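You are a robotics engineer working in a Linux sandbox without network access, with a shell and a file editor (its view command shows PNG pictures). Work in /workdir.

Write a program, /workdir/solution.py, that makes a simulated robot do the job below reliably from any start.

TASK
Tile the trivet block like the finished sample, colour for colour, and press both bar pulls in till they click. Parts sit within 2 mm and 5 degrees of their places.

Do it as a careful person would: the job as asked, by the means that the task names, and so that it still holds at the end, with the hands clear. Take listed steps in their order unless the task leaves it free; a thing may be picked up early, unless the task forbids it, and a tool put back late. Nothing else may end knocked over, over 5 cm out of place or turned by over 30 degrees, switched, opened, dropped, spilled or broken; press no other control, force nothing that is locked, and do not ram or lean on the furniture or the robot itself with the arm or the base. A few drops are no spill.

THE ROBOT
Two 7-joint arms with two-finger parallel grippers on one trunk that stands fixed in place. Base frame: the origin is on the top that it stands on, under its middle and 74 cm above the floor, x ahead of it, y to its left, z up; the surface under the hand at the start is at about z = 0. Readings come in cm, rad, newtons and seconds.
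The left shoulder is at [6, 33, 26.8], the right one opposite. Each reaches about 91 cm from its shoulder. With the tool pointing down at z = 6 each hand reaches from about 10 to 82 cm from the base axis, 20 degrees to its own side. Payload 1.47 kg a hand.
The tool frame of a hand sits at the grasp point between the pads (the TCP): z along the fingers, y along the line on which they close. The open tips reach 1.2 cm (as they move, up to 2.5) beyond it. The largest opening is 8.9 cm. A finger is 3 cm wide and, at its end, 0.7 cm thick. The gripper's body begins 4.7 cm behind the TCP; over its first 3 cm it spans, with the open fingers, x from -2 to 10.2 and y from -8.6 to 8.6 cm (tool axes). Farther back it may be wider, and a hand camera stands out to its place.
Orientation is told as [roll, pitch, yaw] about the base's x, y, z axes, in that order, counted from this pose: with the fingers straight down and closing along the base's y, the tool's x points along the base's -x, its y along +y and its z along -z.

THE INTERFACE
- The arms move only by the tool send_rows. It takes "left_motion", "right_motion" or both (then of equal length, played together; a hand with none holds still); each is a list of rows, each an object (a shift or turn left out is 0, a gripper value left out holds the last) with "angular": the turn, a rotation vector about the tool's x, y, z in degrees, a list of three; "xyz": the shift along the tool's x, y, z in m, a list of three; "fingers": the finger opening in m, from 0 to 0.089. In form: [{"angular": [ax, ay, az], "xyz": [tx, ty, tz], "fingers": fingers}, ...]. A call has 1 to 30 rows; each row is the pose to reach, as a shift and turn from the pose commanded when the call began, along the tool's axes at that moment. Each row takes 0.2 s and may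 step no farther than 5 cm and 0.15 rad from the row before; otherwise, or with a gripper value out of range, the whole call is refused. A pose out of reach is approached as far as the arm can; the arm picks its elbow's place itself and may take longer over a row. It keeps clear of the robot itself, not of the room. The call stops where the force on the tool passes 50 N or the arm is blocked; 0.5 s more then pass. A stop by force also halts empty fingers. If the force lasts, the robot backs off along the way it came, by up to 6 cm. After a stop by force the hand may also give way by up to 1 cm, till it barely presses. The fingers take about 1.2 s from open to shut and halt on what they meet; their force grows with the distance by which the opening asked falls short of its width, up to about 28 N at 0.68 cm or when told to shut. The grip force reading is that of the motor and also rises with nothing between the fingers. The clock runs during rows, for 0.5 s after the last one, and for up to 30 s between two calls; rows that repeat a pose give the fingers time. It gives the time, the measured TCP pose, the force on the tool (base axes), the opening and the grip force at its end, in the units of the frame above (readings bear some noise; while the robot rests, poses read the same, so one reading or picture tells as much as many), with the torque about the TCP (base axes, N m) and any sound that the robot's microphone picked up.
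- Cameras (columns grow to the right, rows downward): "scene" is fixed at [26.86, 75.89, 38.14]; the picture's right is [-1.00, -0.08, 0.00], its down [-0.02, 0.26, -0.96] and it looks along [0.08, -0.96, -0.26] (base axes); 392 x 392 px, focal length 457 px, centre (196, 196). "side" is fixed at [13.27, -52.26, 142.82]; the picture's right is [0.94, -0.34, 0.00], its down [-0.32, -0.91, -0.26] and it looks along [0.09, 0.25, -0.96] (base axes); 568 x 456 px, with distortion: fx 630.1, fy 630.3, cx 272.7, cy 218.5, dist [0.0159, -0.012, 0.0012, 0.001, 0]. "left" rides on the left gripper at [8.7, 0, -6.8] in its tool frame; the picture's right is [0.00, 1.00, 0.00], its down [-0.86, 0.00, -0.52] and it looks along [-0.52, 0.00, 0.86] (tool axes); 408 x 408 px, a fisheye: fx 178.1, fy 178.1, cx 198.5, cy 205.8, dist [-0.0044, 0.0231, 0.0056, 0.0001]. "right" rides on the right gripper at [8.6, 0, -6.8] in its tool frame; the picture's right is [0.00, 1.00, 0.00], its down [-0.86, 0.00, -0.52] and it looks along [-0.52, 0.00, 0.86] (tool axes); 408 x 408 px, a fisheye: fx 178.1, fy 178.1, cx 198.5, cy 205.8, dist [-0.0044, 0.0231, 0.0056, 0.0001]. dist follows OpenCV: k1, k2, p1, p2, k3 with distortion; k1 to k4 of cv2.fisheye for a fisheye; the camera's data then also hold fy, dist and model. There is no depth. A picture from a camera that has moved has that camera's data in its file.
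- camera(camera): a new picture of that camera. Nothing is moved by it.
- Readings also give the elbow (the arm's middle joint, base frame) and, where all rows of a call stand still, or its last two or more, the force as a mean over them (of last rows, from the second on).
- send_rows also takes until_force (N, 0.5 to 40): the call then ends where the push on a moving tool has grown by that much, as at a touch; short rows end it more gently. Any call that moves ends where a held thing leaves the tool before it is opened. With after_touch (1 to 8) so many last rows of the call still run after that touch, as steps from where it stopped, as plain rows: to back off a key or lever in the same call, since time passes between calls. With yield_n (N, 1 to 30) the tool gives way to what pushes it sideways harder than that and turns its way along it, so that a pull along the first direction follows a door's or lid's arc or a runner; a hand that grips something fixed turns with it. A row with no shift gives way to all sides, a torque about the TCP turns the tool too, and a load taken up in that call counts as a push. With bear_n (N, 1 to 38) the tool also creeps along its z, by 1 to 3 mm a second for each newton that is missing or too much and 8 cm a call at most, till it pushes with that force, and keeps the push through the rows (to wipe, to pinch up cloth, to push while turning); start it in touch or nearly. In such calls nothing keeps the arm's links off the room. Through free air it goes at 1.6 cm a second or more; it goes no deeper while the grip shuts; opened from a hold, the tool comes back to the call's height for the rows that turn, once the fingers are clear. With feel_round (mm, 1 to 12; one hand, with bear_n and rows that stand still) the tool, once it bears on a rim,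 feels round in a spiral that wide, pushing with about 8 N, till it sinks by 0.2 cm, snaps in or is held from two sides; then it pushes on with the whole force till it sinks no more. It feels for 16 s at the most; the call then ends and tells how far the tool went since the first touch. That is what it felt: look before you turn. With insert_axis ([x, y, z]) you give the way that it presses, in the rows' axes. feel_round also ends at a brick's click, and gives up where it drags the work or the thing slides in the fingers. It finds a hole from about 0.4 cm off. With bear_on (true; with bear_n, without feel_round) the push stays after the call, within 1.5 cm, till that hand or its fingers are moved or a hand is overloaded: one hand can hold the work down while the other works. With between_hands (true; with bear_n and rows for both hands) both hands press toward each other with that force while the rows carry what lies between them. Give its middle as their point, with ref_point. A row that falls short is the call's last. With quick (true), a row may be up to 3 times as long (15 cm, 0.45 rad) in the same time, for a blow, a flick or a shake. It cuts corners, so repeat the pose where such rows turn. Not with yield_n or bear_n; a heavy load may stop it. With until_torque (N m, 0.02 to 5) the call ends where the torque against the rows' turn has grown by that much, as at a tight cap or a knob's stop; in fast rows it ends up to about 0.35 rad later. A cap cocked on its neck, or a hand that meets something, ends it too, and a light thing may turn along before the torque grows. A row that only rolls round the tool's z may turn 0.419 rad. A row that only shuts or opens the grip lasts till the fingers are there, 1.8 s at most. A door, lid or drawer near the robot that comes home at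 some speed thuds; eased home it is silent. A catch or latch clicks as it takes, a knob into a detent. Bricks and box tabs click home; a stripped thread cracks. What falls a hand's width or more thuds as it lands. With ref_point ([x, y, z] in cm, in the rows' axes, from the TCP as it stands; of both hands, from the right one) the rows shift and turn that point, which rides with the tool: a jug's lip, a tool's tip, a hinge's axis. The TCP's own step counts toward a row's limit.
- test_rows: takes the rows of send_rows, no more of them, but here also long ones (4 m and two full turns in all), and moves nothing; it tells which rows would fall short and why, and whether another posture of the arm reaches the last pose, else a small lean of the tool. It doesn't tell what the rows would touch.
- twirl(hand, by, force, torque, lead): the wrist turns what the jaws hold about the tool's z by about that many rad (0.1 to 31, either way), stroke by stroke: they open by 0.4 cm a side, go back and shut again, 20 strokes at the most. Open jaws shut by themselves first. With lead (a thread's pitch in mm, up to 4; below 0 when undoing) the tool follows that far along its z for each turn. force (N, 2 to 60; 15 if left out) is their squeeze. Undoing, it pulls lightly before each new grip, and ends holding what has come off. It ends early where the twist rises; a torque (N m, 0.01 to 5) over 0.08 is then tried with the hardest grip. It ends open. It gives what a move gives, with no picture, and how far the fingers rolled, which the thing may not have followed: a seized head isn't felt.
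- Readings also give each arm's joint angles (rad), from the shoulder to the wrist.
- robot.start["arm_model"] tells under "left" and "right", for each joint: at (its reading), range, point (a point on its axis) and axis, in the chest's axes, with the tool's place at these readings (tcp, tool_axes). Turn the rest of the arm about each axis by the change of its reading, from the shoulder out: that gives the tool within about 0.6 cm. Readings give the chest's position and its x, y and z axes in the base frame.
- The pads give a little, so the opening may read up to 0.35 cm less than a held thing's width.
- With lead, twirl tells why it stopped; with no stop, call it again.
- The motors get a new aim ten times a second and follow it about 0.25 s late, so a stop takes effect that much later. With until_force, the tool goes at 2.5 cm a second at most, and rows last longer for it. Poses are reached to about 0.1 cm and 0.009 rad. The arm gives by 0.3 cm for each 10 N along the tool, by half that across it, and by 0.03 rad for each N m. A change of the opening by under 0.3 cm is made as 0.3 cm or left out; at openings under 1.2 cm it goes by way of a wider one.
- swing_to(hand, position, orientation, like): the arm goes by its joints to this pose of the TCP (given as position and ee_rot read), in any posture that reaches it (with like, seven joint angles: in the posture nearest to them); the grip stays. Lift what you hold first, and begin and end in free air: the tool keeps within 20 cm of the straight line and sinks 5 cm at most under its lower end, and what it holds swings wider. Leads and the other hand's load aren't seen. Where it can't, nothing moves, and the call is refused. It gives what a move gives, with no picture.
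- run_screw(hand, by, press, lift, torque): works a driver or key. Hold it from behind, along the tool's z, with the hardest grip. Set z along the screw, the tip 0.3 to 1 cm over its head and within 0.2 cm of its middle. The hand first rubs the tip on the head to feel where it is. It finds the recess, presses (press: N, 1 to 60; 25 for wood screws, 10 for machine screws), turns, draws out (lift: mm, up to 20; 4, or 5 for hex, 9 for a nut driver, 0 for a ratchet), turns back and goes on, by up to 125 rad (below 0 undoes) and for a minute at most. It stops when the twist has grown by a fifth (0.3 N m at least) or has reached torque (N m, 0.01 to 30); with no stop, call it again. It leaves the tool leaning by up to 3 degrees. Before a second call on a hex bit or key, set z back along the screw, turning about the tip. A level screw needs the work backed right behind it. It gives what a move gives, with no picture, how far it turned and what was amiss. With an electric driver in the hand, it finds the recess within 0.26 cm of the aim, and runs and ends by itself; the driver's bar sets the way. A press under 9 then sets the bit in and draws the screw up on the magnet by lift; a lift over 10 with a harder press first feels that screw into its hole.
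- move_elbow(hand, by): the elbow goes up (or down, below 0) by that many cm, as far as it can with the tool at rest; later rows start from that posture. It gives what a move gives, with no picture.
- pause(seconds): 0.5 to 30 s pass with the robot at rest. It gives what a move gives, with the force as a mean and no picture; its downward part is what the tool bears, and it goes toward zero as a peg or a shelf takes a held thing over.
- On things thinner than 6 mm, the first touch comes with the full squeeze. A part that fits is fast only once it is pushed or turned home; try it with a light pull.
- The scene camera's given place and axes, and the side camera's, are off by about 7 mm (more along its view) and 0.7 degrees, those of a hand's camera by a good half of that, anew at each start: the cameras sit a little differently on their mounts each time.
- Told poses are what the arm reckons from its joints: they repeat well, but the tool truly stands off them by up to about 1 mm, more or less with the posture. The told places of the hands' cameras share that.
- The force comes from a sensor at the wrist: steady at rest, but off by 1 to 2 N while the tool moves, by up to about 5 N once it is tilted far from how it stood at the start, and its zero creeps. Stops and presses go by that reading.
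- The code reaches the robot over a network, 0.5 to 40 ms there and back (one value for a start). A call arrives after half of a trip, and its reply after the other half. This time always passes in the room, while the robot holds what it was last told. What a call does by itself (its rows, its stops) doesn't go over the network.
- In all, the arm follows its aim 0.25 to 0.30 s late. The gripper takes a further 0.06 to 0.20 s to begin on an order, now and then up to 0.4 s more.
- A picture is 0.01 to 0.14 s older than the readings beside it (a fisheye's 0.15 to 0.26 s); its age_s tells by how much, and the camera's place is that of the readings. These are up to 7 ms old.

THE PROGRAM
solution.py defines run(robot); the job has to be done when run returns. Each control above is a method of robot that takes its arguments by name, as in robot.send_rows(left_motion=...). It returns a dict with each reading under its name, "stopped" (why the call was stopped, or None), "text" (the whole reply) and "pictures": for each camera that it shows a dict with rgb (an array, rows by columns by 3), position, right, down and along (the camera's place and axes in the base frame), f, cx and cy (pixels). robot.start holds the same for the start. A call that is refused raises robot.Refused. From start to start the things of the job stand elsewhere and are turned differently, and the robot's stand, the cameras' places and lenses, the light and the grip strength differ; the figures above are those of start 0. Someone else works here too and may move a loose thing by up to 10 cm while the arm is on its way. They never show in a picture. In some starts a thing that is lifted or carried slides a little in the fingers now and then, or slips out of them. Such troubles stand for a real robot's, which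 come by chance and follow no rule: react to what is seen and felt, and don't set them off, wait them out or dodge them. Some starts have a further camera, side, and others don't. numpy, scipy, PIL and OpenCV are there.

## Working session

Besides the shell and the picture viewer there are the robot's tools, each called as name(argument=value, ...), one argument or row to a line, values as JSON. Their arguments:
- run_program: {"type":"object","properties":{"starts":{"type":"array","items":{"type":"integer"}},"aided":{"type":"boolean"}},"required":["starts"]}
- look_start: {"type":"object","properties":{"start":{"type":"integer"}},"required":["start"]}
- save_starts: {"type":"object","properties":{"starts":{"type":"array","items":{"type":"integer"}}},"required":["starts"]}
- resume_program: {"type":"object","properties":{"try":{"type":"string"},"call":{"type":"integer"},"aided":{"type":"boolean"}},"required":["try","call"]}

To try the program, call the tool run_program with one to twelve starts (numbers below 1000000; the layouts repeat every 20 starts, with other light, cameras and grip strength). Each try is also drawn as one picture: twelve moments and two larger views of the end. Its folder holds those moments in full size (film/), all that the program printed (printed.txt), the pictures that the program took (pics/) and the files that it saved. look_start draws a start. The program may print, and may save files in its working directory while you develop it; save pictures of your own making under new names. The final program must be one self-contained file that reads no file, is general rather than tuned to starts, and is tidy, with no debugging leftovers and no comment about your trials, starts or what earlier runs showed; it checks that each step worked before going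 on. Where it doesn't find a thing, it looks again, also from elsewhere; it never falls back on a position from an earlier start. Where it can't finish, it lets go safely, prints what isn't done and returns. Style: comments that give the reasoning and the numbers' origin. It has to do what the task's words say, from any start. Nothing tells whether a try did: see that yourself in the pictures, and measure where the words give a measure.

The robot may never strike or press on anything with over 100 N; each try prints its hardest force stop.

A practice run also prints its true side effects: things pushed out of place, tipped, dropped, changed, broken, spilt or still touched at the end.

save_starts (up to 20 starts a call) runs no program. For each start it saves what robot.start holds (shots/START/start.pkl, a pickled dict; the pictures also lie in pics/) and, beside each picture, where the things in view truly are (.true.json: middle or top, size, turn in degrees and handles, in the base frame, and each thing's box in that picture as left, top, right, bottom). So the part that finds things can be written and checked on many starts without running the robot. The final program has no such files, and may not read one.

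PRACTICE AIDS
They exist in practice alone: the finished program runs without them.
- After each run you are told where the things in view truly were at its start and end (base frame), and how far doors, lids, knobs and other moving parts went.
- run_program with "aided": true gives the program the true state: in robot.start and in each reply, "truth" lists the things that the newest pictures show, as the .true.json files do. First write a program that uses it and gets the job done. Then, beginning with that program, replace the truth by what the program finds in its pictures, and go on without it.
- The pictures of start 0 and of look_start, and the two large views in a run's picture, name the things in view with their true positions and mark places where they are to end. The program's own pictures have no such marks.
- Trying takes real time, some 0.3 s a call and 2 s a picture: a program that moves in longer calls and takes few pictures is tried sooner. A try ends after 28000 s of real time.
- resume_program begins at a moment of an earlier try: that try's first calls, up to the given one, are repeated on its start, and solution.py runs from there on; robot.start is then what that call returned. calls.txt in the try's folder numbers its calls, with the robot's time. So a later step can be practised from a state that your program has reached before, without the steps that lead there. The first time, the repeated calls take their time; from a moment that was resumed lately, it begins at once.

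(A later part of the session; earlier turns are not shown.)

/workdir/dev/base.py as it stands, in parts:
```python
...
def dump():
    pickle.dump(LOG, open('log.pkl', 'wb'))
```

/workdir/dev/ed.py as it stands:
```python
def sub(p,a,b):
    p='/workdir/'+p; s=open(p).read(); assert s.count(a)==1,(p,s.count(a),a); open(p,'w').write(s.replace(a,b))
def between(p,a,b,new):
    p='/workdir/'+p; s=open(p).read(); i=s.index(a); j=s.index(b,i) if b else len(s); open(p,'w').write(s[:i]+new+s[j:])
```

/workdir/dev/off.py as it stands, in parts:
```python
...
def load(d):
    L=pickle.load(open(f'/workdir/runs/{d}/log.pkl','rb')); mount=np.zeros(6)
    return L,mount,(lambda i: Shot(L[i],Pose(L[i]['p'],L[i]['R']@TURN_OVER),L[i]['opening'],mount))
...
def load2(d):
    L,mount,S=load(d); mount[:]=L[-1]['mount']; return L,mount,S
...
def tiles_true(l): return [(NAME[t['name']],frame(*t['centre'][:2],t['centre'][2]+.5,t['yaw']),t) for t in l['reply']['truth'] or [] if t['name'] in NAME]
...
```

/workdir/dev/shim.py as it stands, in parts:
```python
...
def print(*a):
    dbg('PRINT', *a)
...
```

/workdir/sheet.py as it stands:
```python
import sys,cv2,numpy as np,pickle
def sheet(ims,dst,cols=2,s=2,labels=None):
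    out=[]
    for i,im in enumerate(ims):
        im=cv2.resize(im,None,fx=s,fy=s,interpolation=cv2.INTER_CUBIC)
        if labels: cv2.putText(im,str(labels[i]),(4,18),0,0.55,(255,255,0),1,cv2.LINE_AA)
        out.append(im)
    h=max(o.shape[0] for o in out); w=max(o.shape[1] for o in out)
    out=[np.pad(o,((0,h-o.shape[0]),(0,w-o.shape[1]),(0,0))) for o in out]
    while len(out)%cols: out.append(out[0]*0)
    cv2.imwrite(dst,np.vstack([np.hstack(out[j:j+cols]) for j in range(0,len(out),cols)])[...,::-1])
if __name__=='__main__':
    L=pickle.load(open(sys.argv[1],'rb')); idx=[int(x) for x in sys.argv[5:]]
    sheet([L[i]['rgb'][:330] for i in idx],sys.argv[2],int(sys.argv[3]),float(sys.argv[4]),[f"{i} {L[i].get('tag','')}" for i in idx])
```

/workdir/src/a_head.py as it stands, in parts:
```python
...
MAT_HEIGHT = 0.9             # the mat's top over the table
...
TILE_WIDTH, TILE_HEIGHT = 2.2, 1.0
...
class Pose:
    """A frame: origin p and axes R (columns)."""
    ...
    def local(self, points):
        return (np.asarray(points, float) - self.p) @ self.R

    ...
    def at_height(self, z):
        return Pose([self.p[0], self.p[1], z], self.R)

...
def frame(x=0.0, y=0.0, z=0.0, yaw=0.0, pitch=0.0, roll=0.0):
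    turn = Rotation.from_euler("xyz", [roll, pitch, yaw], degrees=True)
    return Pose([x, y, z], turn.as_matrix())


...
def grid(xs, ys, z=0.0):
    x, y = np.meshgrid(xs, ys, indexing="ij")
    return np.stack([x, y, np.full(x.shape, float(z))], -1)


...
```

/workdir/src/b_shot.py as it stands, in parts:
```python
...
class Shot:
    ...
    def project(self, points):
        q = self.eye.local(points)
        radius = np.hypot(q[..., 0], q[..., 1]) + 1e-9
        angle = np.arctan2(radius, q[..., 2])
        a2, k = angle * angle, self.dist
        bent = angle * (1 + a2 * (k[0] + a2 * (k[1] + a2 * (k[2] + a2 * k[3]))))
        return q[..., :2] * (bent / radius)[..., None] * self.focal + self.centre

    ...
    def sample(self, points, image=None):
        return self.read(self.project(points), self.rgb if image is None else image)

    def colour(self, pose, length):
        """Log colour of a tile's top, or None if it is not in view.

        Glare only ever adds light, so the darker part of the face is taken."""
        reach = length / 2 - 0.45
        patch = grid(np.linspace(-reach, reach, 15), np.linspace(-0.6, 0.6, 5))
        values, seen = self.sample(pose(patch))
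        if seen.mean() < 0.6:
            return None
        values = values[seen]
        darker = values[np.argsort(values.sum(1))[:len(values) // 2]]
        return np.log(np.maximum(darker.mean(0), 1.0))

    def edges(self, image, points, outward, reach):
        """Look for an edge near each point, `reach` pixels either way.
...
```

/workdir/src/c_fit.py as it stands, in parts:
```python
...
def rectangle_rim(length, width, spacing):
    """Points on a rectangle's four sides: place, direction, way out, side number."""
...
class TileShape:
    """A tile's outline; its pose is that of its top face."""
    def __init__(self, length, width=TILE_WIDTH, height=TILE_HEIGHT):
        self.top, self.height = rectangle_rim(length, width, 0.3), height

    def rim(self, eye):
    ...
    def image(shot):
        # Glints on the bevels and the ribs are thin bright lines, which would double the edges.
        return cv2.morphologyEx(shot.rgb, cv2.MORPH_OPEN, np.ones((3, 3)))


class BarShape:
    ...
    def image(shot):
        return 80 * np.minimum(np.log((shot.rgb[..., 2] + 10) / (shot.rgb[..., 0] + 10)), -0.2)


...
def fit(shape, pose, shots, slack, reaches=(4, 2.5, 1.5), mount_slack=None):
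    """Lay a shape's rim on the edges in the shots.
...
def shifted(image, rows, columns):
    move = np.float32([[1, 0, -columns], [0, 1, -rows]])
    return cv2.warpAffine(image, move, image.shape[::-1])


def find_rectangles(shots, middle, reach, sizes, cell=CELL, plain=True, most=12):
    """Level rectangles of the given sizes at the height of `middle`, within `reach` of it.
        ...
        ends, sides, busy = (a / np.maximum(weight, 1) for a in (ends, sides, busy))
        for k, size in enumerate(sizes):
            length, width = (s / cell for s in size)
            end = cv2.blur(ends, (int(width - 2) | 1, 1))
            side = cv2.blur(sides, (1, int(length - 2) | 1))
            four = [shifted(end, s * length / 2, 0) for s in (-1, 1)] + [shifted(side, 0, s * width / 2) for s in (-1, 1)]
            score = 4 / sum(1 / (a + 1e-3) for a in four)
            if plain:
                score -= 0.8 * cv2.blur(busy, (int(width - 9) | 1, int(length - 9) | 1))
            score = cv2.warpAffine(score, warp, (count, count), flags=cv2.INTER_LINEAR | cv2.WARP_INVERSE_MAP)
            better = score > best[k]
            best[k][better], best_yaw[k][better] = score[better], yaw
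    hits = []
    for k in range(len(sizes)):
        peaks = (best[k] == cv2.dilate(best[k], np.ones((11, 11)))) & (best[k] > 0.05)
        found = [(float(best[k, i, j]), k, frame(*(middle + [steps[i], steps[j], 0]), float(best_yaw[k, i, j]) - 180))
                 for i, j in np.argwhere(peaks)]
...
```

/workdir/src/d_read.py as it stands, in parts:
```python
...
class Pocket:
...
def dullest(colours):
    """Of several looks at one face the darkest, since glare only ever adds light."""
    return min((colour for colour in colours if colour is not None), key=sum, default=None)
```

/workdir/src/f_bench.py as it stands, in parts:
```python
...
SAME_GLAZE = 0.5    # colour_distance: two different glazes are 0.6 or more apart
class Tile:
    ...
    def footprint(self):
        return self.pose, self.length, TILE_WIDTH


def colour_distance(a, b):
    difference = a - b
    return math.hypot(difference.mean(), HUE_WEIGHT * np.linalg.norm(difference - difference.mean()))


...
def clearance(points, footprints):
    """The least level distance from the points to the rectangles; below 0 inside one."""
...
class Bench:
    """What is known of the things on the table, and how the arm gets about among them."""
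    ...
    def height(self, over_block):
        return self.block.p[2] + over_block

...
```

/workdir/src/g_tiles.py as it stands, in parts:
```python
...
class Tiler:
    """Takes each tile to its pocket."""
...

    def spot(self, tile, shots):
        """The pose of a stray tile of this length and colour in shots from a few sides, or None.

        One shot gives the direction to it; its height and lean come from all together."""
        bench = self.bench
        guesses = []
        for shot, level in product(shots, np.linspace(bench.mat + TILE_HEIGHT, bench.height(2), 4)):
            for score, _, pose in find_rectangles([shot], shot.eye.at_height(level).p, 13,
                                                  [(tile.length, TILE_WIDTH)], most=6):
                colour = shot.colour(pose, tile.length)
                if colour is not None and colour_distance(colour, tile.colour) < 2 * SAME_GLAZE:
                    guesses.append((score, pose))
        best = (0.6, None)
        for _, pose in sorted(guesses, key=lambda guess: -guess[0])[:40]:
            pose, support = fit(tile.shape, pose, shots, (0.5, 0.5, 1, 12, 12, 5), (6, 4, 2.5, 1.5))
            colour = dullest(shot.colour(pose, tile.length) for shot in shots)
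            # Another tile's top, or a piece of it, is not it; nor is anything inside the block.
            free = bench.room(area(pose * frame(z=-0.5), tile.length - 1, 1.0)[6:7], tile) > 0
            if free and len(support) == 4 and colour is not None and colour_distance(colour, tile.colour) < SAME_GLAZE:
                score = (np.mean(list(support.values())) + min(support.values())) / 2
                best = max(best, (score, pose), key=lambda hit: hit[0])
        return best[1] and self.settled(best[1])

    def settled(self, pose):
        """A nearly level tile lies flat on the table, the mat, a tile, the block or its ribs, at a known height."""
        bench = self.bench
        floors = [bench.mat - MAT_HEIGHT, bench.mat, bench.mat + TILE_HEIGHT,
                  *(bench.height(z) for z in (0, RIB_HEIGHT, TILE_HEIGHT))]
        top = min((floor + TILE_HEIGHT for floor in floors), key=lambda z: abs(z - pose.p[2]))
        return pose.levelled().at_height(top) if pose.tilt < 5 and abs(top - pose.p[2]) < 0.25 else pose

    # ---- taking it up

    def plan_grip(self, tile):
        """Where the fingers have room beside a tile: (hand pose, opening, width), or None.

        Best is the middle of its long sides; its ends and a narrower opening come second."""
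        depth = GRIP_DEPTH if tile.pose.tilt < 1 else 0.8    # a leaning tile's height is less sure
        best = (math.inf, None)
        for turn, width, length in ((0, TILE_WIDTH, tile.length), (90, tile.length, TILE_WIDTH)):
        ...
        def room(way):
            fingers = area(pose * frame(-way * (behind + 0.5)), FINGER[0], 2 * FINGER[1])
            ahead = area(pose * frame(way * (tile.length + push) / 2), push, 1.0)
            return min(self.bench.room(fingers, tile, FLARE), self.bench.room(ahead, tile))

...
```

```bash
cd /workdir/dev && python3 - <<'E'
from off import *
ims=[];lab=[]
for d,idx in (('011_start13',(51,52)),('011_start14',(71,72,97,98)),('011_start16',(56,67))):
    L,mount,S=load2(d)
    for i in idx: ims.append(np.clip(L[i]['rgb'][20:260,84:324]*1.25,0,255).astype(np.uint8)); lab.append(f"{d[4:]} {i} {L[i]['tag'][4:]}")
sheet(ims,'/workdir/v/a.png',4,1.65,lab)
for d,i in (('011_start13',52),('011_start14',72),('011_start14',98)):
    L,mount,S=load2(d); b=Pose(*L[i]['block'])
    print([(u,b.local(t['centre']).round(1),t['yaw'],t['tilt']) for u,p,t in tiles_true(L[i]) if t['tilt']>3])
E
```

```text
[(3, array([-16.2,   0.3,  -0.2]), -78.0, 38)]
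[(2, array([-16. ,   5.6,  -0.6]), -90.0, 61)]
[(2, array([-16. ,   5.6,  -0.6]), -90.0, 60)]
```

View /workdir/v/a.png

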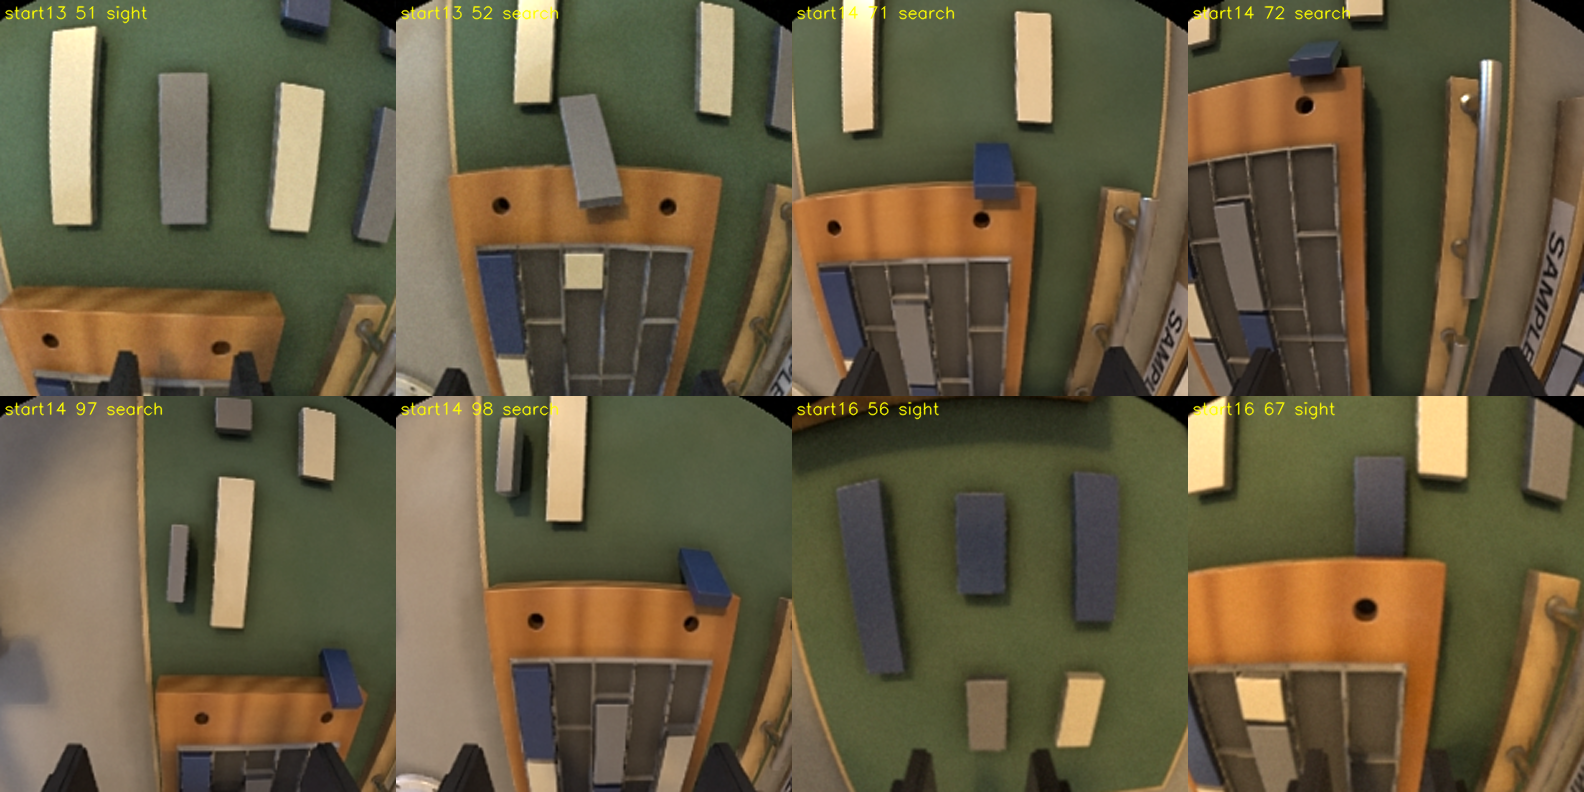

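```bash
cd /workdir/dev && python3 - <<'E'
from ed import *
sub('src/c_fit.py',"(int(width - 9) | 1, int(length - 9) | 1))","(max(1, int(width - 9)) | 1, max(1, int(length - 9)) | 1))")
between('src/g_tiles.py','    def spot(self','    # ---- taking it up','''    def spot(self, tile, shots):
        """A stray tile of this length and colour in shots from a few sides: (pose, on edge), or None.

        One shot gives the direction to it; its height and lean come from all together."""
        bench = self.bench
        flat, on_edge = TileShape(tile.length), TileShape(tile.length, TILE_HEIGHT, TILE_WIDTH)
        # It may lie flat, lean on something or stand on its edge; each looks like another rectangle from above.
        postures = [(flat, 0), (flat, 35), (flat, 60), (on_edge, 0)]
        sizes = [(tile.length * math.cos(math.radians(lean)) + TILE_HEIGHT * math.sin(math.radians(lean)), shape.width)
                 for shape, lean in postures]
        guesses = [[] for _ in postures]
        for shot, level in product(shots, np.linspace(bench.mat + TILE_HEIGHT, bench.height(2), 4)):
            for score, k, pose in find_rectangles([shot], shot.eye.at_height(level).p, 13, sizes, most=6):
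                colour = shot.colour(pose, *sizes[k])
                if colour is not None and colour_distance(colour, tile.colour) < 2 * SAME_GLAZE:
                    guesses[k].append((score, pose))
        best = (0.7, None)
        for (shape, lean), some in zip(postures, guesses):
            for (_, guess), pitch in product(sorted(some, key=lambda hit: -hit[0])[:16], {lean, -lean}):
                start = guess * frame(pitch=pitch) * frame(z=TILE_HEIGHT / 2 if lean else 0)
                pose, support = fit(shape, start, shots, (0.5, 0.5, 1, 12, 12, 5), (7, 5, 3.5, 2.5, 1.5))
                colour = dullest(shot.colour(pose, tile.length, shape.width) for shot in shots)
                if len(support) < 4 or colour is None or colour_distance(colour, tile.colour) > 1.5 * SAME_GLAZE:
                    continue
                # Its middle cannot lie in the mat, the block or another tile.
                middle = pose([[0, 0, -shape.height / 2 + 0.3]])
                if middle[0, 2] > bench.mat - MAT_HEIGHT and bench.room(middle, tile) > 0:
                    score = (np.mean(list(support.values())) + min(support.values())) / 2
                    self.trace.append((score, colour_distance(colour, tile.colour), lean, shape is on_edge, pose))
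                    if score > best[0]:
                        best = (score, (pose, shape is on_edge))
        return best[1]

''')
sub('src/c_fit.py',"        self.top, self.height = rectangle_rim(length, width, 0.3), height\n","        self.width, self.height = width, height\n        self.top = rectangle_rim(length, width, 0.3)\n")
sub('src/b_shot.py',"def colour(self, pose, length):","def colour(self, pose, length, width=TILE_WIDTH):")
sub('src/b_shot.py','''        reach = length / 2 - 0.45
        patch = grid(np.linspace(-reach, reach, 15), np.linspace(-0.6, 0.6, 5))''','''        patch = grid(np.linspace(-1, 1, 15) * (length / 2 - 0.45), np.linspace(-1, 1, 5) * 0.27 * width)''')
E
cat >> off.py <<'E'
class FakeArm: pass
def state(l):
    b=Bench.__new__(Bench); b.arm=FakeArm(); b.block=Pose(*l['block']); b.rack=Pose(*l['rack']); b.pockets=[]; b.pulls_home=set(); me=None
    for u,p,R,c,filled,cur,row,first in l['tiles']:
        k=Pocket(row,first,u); k.tile=Tile(u,Pose(p,R),c); k.filled=filled; b.pockets.append(k)
        if cur: me=k.tile
    t=Tiler(b); t.trace=[]; return b,t,me
def searches(d):
    L,mount,S=load2(d); groups=[]
    for i,l in enumerate(L):
        if 'search' not in l['tag']: continue
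        if groups and groups[-1][-1]==i-1 and l['t']-L[i-1]['t']<2.2 and len(groups[-1])<3: groups[-1].append(i)
        else: groups.append([i])
    return L,S,[g for g in groups if len(g)>1]
def stray_truth(l,b,me):
    known=[k.tile.pose.p for k in b.pockets if k.tile is not me]
    return [t for u,p,t in tiles_true(l) if u==me.units and min(np.linalg.norm(p.p-q) for q in known)>0.6]
E
cat > o17.py <<'E'
from off import *
from multiprocessing import Pool
def one(a):
    d,g=a; L,mount,S=load2(d); b,t,me=state(L[g[0]]); t0=time.time(); r=t.spot(me,[S(i) for i in g]); T=stray_truth(L[g[-1]],b,me)
    eye=np.mean([S(i).eye.p for i in g],0); T=[x for x in T if np.linalg.norm(np.array(x['centre'])[:2]-eye[:2])<13]
    s=f"{d[9:]} {g[0]} u{me.units} "
    if r:
        c=r[0]([0,0,-1.1 if r[1] else -.5]); e=min([np.linalg.norm(c-x['centre']) for x in T],default=9)
        tr=sorted(t.trace,key=lambda x:-x[0]); other=[x for x in tr if np.linalg.norm(x[4].p-r[0].p)>1.2]
        s+=f"{'OK ' if e<.4 else 'BAD'} e{e:.2f} sc{tr[0][0]:.2f} col{tr[0][1]:.2f} lean{tr[0][2]} edge{int(r[1])} tilt{r[0].tilt:.0f} at{b.block.local(c).round(1)} next{other[0][0] if other else 0:.2f}"
    else: s+=('MISS' if T else 'none')+f" {max([x[0] for x in t.trace],default=0):.2f}"
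    return s+f" true{[x['tilt'] for x in T]} {time.time()-t0:.0f}s"
if __name__=='__main__':
    cv2.setNumThreads(1); jobs=[]
    for d in sys.argv[1:]:
        L,S,G=searches(d); seen=[]
        for g in G:
            key=(L[g[0]]['p'].round(0).tolist(),[x[5] for x in L[g[0]]['tiles']])
            if not any(k[1]==key[1] and np.abs(np.subtract(k[0],key[0])).max()<1.5 for k in seen): jobs.append((d,g))
            seen.append(key)
    print('\n'.join(Pool(2).map(one,jobs)))
E
OMP_NUM_THREADS=1 python3 o17.py 011_start13 011_start14 011_start16
```

```text
13 17 u3 OK  e0.04 sc0.99 col0.12 lean0 edge0 tilt1 at[25.5  0.6 -2.5] next0.97 true[0] 8s
13 22 u2 OK  e0.05 sc1.00 col0.09 lean0 edge0 tilt1 at[-24.3  -5.5  -2.5] next0.41 true[0] 6s
13 28 u3 OK  e0.11 sc0.91 col0.07 lean0 edge0 tilt4 at[ 7.1 -5.2  0.8] next0.87 true[4] 9s
13 31 u3 OK  e0.12 sc0.97 col0.09 lean35 edge0 tilt4 at[ 7.2 -5.2  0.8] next0.80 true[4] 6s
13 43 u3 BAD e0.41 sc0.89 col0.16 lean0 edge0 tilt32 at[ 7.2 -5.3  1.1] next0.80 true[4] 9s
13 47 u1 OK  e0.06 sc1.00 col0.10 lean0 edge0 tilt8 at[ 8.2 -0.   0.6] next0.40 true[0] 6s
13 52 u3 OK  e0.12 sc1.00 col0.08 lean35 edge0 tilt38 at[-16.2   0.2  -0.3] next0.87 true[38] 9s
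13 55 u3 OK  e0.12 sc0.97 col0.07 lean35 edge0 tilt39 at[-16.2   0.1  -0.3] next0.96 true[38] 9s
13 58 u3 OK  e0.07 sc1.00 col0.11 lean35 edge0 tilt38 at[-16.2   0.2  -0.3] next0.90 true[38] 9s
13 61 u3 BAD e9.00 sc1.00 col0.14 lean0 edge0 tilt1 at[ 6.4 -5.2  0.7] next0.86 true[] 6s
13 64 u2 OK  e0.06 sc0.82 col0.12 lean35 edge0 tilt3 at[27.5 10.1 -2.4] next0.59 true[0] 5s
13 71 u2 OK  e0.04 sc0.94 col0.08 lean0 edge0 tilt2 at[35.   5.1 -2.4] next0.42 true[0, 0] 6s
13 91 u2 OK  e0.12 sc0.88 col0.12 lean0 edge0 tilt5 at[12.6 -0.2  0.8] next0.85 true[6] 6s
13 96 u2 OK  e0.06 sc1.00 col0.11 lean0 edge0 tilt4 at[-20.9   5.   -2.5] next0.50 true[0] 5s
13 102 u3 OK  e0.10 sc0.93 col0.16 lean0 edge0 tilt8 at[-4.9  5.9  1.5] next0.80 true[8] 8s
13 108 u3 OK  e0.09 sc0.94 col0.25 lean0 edge0 tilt15 at[-10.7   4.9   1.4] next0.79 true[37, 14] 9s
13 111 u3 OK  e0.06 sc1.00 col0.15 lean0 edge0 tilt13 at[-11.5   5.2   1.2] next0.98 true[37, 12] 9s
13 119 u4 OK  e0.12 sc1.00 col0.21 lean0 edge0 tilt2 at[21.1  2.  -2.4] next0.56 true[0] 9s
13 124 u2 OK  e0.09 sc0.91 col0.09 lean35 edge0 tilt0 at[38.6  4.3 -2.4] next0.55 true[0, 0] 5s
13 127 u2 OK  e0.11 sc1.00 col0.11 lean0 edge0 tilt0 at[38.7  4.3 -2.6] next0.46 true[0, 0] 5s
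14 17 u3 OK  e0.27 sc0.95 col0.14 lean0 edge0 tilt5 at[ 5.9 -5.3  0.5] next0.41 true[4] 3s
14 19 u3 OK  e0.10 sc0.99 col0.43 lean0 edge0 tilt4 at[ 5.9 -5.2  0.8] next0.50 true[4] 3s
14 21 u3 OK  e0.15 sc0.95 col0.15 lean60 edge0 tilt8 at[ 5.9 -5.2  0.7] next0.43 true[4] 4s
14 26 u2 OK  e0.14 sc0.94 col0.11 lean0 edge0 tilt1 at[35.7 10.6 -2.4] next0.51 true[0] 6s
14 31 u3 BAD e9.17 sc0.87 col0.53 lean35 edge0 tilt16 at[6.5 5.  0.2] next0.85 true[26] 9s
14 37 u1 OK  e0.06 sc1.00 col0.02 lean0 edge0 tilt3 at[30.9 -0.5 -2.4] next0.57 true[0] 5s
14 41 u1 OK  e0.23 sc0.89 col0.04 lean60 edge0 tilt40 at[30.9  2.5 -2.2] next0.70 true[0] 6s
14 44 u1 OK  e0.32 sc0.90 col0.04 lean35 edge0 tilt35 at[30.8  2.4 -2.2] next0.49 true[0] 6s
14 47 u1 OK  e0.34 sc0.90 col0.03 lean60 edge0 tilt38 at[30.8  2.5 -2.1] next0.58 true[0] 7s
14 50 u1 BAD e0.45 sc0.90 col0.12 lean60 edge0 tilt36 at[31.   2.3 -2. ] next0.62 true[0] 7s
14 54 u3 OK  e0.12 sc0.97 col0.11 lean0 edge0 tilt3 at[-4.4 -0.1  0.8] next0.84 true[4] 9s
14 58 u2 OK  e0.07 sc1.00 col0.25 lean0 edge0 tilt2 at[32.1 10.2 -2.5] next0.38 true[0, 0] 7s
14 63 u2 OK  e0.11 sc1.00 col0.11 lean0 edge0 tilt1 at[32.3  4.6 -2.5] next0.61 true[0] 7s
14 66 u2 OK  e0.12 sc1.00 col0.10 lean0 edge0 tilt1 at[32.5  4.5 -2.5] next0.72 true[0] 6s
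14 71 u2 OK  e0.16 sc0.88 col0.69 lean60 edge0 tilt61 at[-16.    5.4  -0.7] next0.68 true[61] 3s
14 74 u2 OK  e0.16 sc0.94 col0.74 lean60 edge0 tilt61 at[-16.    5.4  -0.7] next0.68 true[61] 3s
14 77 u2 MISS 0.34 true[61] 4s
14 80 u2 MISS 0.55 true[61] 4s
14 84 u3 OK  e0.10 sc1.00 col0.05 lean0 edge0 tilt1 at[-22.4   4.6  -2.5] next0.57 true[0] 8s
14 89 u3 OK  e0.17 sc1.00 col0.02 lean0 edge0 tilt1 at[27.8 15.7 -2.5] next0.66 true[0] 7s
14 92 u3 OK  e0.05 sc1.00 col0.20 lean0 edge0 tilt2 at[19.3 13.2 -2.5] next0.48 true[0] 5s
14 97 u2 BAD e16.51 sc1.00 col0.60 lean35 edge0 tilt14 at[-32.1   2.3  -2.1] next1.00 true[60] 7s
14 100 u2 BAD e14.13 sc0.99 col0.19 lean0 edge1 tilt2 at[-23.3  -6.4  -1.9] next0.90 true[60] 6s
14 103 u2 BAD e8.09 sc0.96 col0.59 lean35 edge0 tilt3 at[-8.   5.1  0.2] next0.75 true[60] 7s
14 106 u2 BAD e9.00 sc0.88 col0.21 lean0 edge1 tilt10 at[-23.5  -6.4  -1.9] next0.88 true[] 7s
16 17 u3 OK  e0.15 sc0.83 col0.10 lean35 edge0 tilt2 at[ 4.6 -5.6  0.9] next0.62 true[0] 4s
16 21 u2 OK  e0.05 sc1.00 col0.28 lean0 edge0 tilt19 at[-31.7  -3.4  -1.6] next0.88 true[21] 7s
16 36 u3 OK  e0.02 sc1.00 col0.07 lean0 edge0 tilt2 at[22.7 -0.8 -2.4] next0.67 true[0] 9s
16 42 u1 OK  e0.09 sc1.00 col0.05 lean0 edge0 tilt1 at[33.5 -2.9 -2.5] next0.35 true[0] 6s
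16 47 u3 OK  e0.10 sc1.00 col0.11 lean0 edge0 tilt12 at[-12.7  -0.    1. ] next0.76 true[12] 10s
16 53 u2 OK  e0.25 sc0.91 col0.28 lean60 edge0 tilt5 at[19.7 -0.1 -2.3] next0.42 true[180] 7s
16 59 u2 OK  e0.05 sc0.93 col0.09 lean0 edge0 tilt1 at[13.3  0.8  0.6] next0.61 true[0] 6s
16 64 u2 OK  e0.03 sc1.00 col0.18 lean0 edge0 tilt5 at[-18.5   5.2  -2.5] next0.60 true[180] 4s
16 68 u2 OK  e0.10 sc0.99 col0.28 lean35 edge0 tilt6 at[-17.4   5.2  -2.5] next0.40 true[180] 5s
16 100 u3 OK  e0.07 sc0.98 col0.28 lean0 edge0 tilt23 at[-18.6   3.4  -1.9] next0.92 true[24] 7s
16 103 u3 OK  e0.10 sc0.97 col0.35 lean35 edge0 tilt29 at[-18.7   3.   -2. ] next0.87 true[29] 8s
16 128 u3 OK  e0.04 sc1.00 col0.11 lean0 edge0 tilt12 at[-20.9   6.7  -1.7] next0.93 true[12] 8s
16 135 u3 none 0.63 true[] 8s
16 138 u3 BAD e9.00 sc0.77 col0.38 lean35 edge0 tilt6 at[30.5  8.  -2.1] next0.58 true[] 6s
16 141 u3 none 0.61 true[] 7s
16 144 u3 BAD e9.00 sc0.72 col0.45 lean35 edge0 tilt30 at[30.4  8.3 -2.1] next0.29 true[] 5s
```

```bash
cd /workdir/dev && cat > o18.py <<'E'
from off import *
from multiprocessing import Pool
def resid(shape,pose,shots):
    out=[]
    for sh in shots:
        rim=shape.rim(pose.local(sh.eye.p)); P=pose(rim[:,:3])
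        px,n,seen,has=sh.edges(shape.image(sh),(P,rim[:,3:6]@pose.R.T),rim[:,6:9]@pose.R.T,1.5)
        m=np.where(has,np.abs(((sh.project(P)-px)*n).sum(1)),9); out.append(np.c_[m,rim[:,9]][seen])
    return out
def one(a):
    d,g=a; L,mount,S=load2(d); b,t,me=state(L[g[0]]); shots=[S(i) for i in g]; t.spot(me,shots); T=stray_truth(L[g[-1]],b,me)
    C=[]
    for sc,col,lean,edge,pose in t.trace:
        shape=TileShape(me.length,1.0,2.2) if edge else TileShape(me.length); c=pose([0,0,-shape.height/2])
        vals=[]
        for sh in shots:
            v,seen=sh.sample(pose(grid(np.linspace(-1,1,15)*(me.length/2-.25),np.linspace(-1,1,5)*(shape.width/2-.25)))); vals.append(np.log(np.maximum(v[seen],1)))
        e=min([np.linalg.norm(c-x['centre']) for x in T],default=9)
        if d=='011_start14' and g[0]>=97: e=np.linalg.norm(b.block.local(c)-[-23.3,-6.4,-1.9])
        C.append(dict(sc=sc,col=col,lean=lean,edge=edge,tilt=pose.tilt,at=b.block.local(c),e=e,res=resid(shape,pose,shots),vals=vals,ref=me.colour,
            intile=min(clearance(c[None],[k.tile.footprint()]) if k.tile.pose.p[2]>c[2] else 9 for k in b.pockets if k.tile is not me)))
    return f"{d[4:]} {g[0]} u{me.units}",C
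if __name__=='__main__':
    cv2.setNumThreads(1); jobs=[]
    for d in sys.argv[2:]:
        L,S,G=searches(d); seen=[]
        for g in G:
            key=(L[g[0]]['p'].round(0).tolist(),[x[5] for x in L[g[0]]['tiles']])
            if not any(k[1]==key[1] and np.abs(np.subtract(k[0],key[0])).max()<1.5 for k in seen): jobs.append((d,g))
            seen.append(key)
    pickle.dump(Pool(2).map(one,jobs),open(sys.argv[1],'wb'))
E
OMP_NUM_THREADS=1 python3 o18.py /tmp/c1.pkl 011_start13 011_start14 011_start16
cat > o19.py <<'E'
from off import *
R=pickle.load(open(sys.argv[1],'rb'))
def sup(c,tol):
    r=np.vstack(c['res']); s=[np.mean(r[r[:,1]==k,0]<tol) for k in range(4) if (r[:,1]==k).any()]; return (np.mean(s)+min(s))/2
def soft(c,tol):
    r=np.vstack(c['res']); s=[np.mean(np.exp(-(r[r[:,1]==k,0]/tol)**2)) for k in range(4) if (r[:,1]==k).any()]; return (np.mean(s)+min(s))/2
def rough(c): return np.mean([v.mean(1).std() for v in c['vals'] if len(v)>20])
def ok(c): return c['intile']>0 and not(abs(c['at'][0])<15 and abs(c['at'][1])<8 and c['at'][2]<0.28)
rules={'s1.4':lambda c:sup(c,1.4),'s.7':lambda c:sup(c,.7),'soft1':lambda c:soft(c,1.),'soft1-col':lambda c:soft(c,1.)-.3*c['col'],'soft1-col-rough':lambda c:soft(c,1.)-.3*c['col']-rough(c),'soft1-col-2rough':lambda c:soft(c,1.)-.3*c['col']-2*rough(c)}
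for name,f in rules.items():
    rows=[]
    for tag,C in R:
        C=[c for c in C if ok(c)]; t=max([c for c in C if c['e']<.6],key=f,default=None); w=max([c for c in C if c['e']>=.6],key=f,default=None)
        rows.append((tag,f(t) if t else np.nan,f(w) if w else -1,t,w))
    a=np.array([r[1:3] for r in rows]); print(name,'true low',np.sort(a[:,0])[:6].round(2),'false high',np.sort(a[:,1])[::-1][:8].round(2),'wrong',int((a[:,1]>a[:,0]).sum()),'err',np.percentile([r[3]['e'] for r in rows if r[3]],[50,90,100]).round(2))
    if name==sys.argv[2]:
        for tag,x,y,t,w in rows:
            if not x>y+.2 or x<.55: print('   ',tag,'%.2f %.2f'%(x,y),t and (round(t['col'],2),round(rough(t),2),round(t['tilt'])),'| w',w and (w['at'].round(1),round(w['e'],1),round(w['col'],2),round(rough(w),2),round(w['tilt']),w['edge']))
E
python3 o19.py /tmp/c1.pkl soft1-col-rough | sed 's/np.float32//g; s/np.float64//g; s/array//'
```

```text
s1.4 true low [0.55 0.66 0.7  0.76 0.76 0.77] false high [0.96 0.94 0.92 0.91 0.9  0.9  0.88 0.87] wrong 6 err [0.1  0.37 0.56]
s.7 true low [0.41 0.42 0.53 0.58 0.61 0.62] false high [0.89 0.85 0.79 0.76 0.73 0.73 0.69 0.69] wrong 4 err [0.11 0.37 0.56]
soft1 true low [0.41 0.46 0.55 0.59 0.61 0.65] false high [0.86 0.84 0.76 0.74 0.71 0.71 0.7  0.7 ] wrong 4 err [0.1  0.37 0.56]
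soft1-col true low [0.35 0.42 0.49 0.51 0.59 0.6 ] false high [0.71 0.67 0.62 0.62 0.61 0.6  0.6  0.58] wrong 1 err [0.1  0.37 0.56]
soft1-col-rough true low [0.22 0.32 0.35 0.39 0.4  0.53] false high [0.64 0.58 0.52 0.52 0.5  0.48 0.48 0.47] wrong 2 err [0.1  0.37 0.56]
    start13 61 u3 nan 0.37 None | w (([ 6.1, -4.9,  1.6]), (23.0), 0.15, (0.03), 21, True)
    start13 91 u2 0.58 0.39 (0.12, (0.03), 5) | w (([-0.2, -5.1,  1.3]), (13.8), 0.7, (0.02), 31, True)
    start14 31 u3 0.32 0.18 (0.13, (0.1), 9) | w (([6.4, 4.9, 0.7]), (9.0), 0.54, (0.16), 25, False)
    start14 41 u1 nan 0.32 None | w (([31. ,  2.2, -1.4]), (1.1), 0.26, (0.22), 30, True)
    start14 44 u1 0.40 0.41 (0.04, (0.2), 38) | w (([30.9,  2.3, -1.5]), (1.0), 0.04, (0.13), 50, False)
    start14 47 u1 nan 0.26 None | w (([30.7,  2.4, -1.3]), (1.2), 0.03, (0.2), 50, False)
    start14 50 u1 0.35 0.30 (0.12, (0.16), 37) | w (([30.9,  2.5, -1.8]), (0.7), 0.12, (0.19), 70, False)
    start14 71 u2 0.53 0.36 (0.69, (0.06), 61) | w (([1.3, 0.1, 2.3]), (18.3), 0.04, (0.16), 95, False)
    start14 77 u2 nan -1.00 None | w None
    start14 80 u2 0.22 0.17 (0.21, (0.13), 40) | w (([-16.8,   5.7,  -0. ]), (1.0), 0.45, (0.1), 38, False)
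    start14 103 u2 0.39 0.46 (0.33, (0.09), 21) | w (([-7.9,  5. ,  0.3]), (19.4), 0.58, (0.1), 15, False)
    start16 68 u2 0.60 0.43 (0.27, (0.15), 5) | w (([-17.4,   5.2,  -1.8]), (0.7), 0.26, (0.15), 25, False)
    start16 100 u3 0.67 0.48 (0.28, (0.1), 23) | w (([-22.2,  12.8,  -0.8]), (10.1), 0.63, (0.03), 20, True)
    start16 135 u3 nan -0.08 None | w (([31.6,  8.2, -1.7]), (25.6), 0.38, (0.31), 53, False)
    start16 138 u3 nan 0.33 None | w (([30.6,  8.1, -1.7]), (24.5), 0.38, (0.27), 32, False)
    start16 141 u3 nan -0.04 None | w (([31.8,  8.3, -0.8]), (25.7), 0.29, (0.36), 65, False)
    start16 144 u3 nan 0.00 None | w (([30.4,  8.2, -1.9]), (24.4), 0.48, (0.39), 31, False)
soft1-col-2rough true low [0.1  0.19 0.2  0.22 0.3  0.45] false high [0.61 0.55 0.49 0.46 0.46 0.42 0.42 0.42] wrong 2 err [0.1  0.37 0.56]
```

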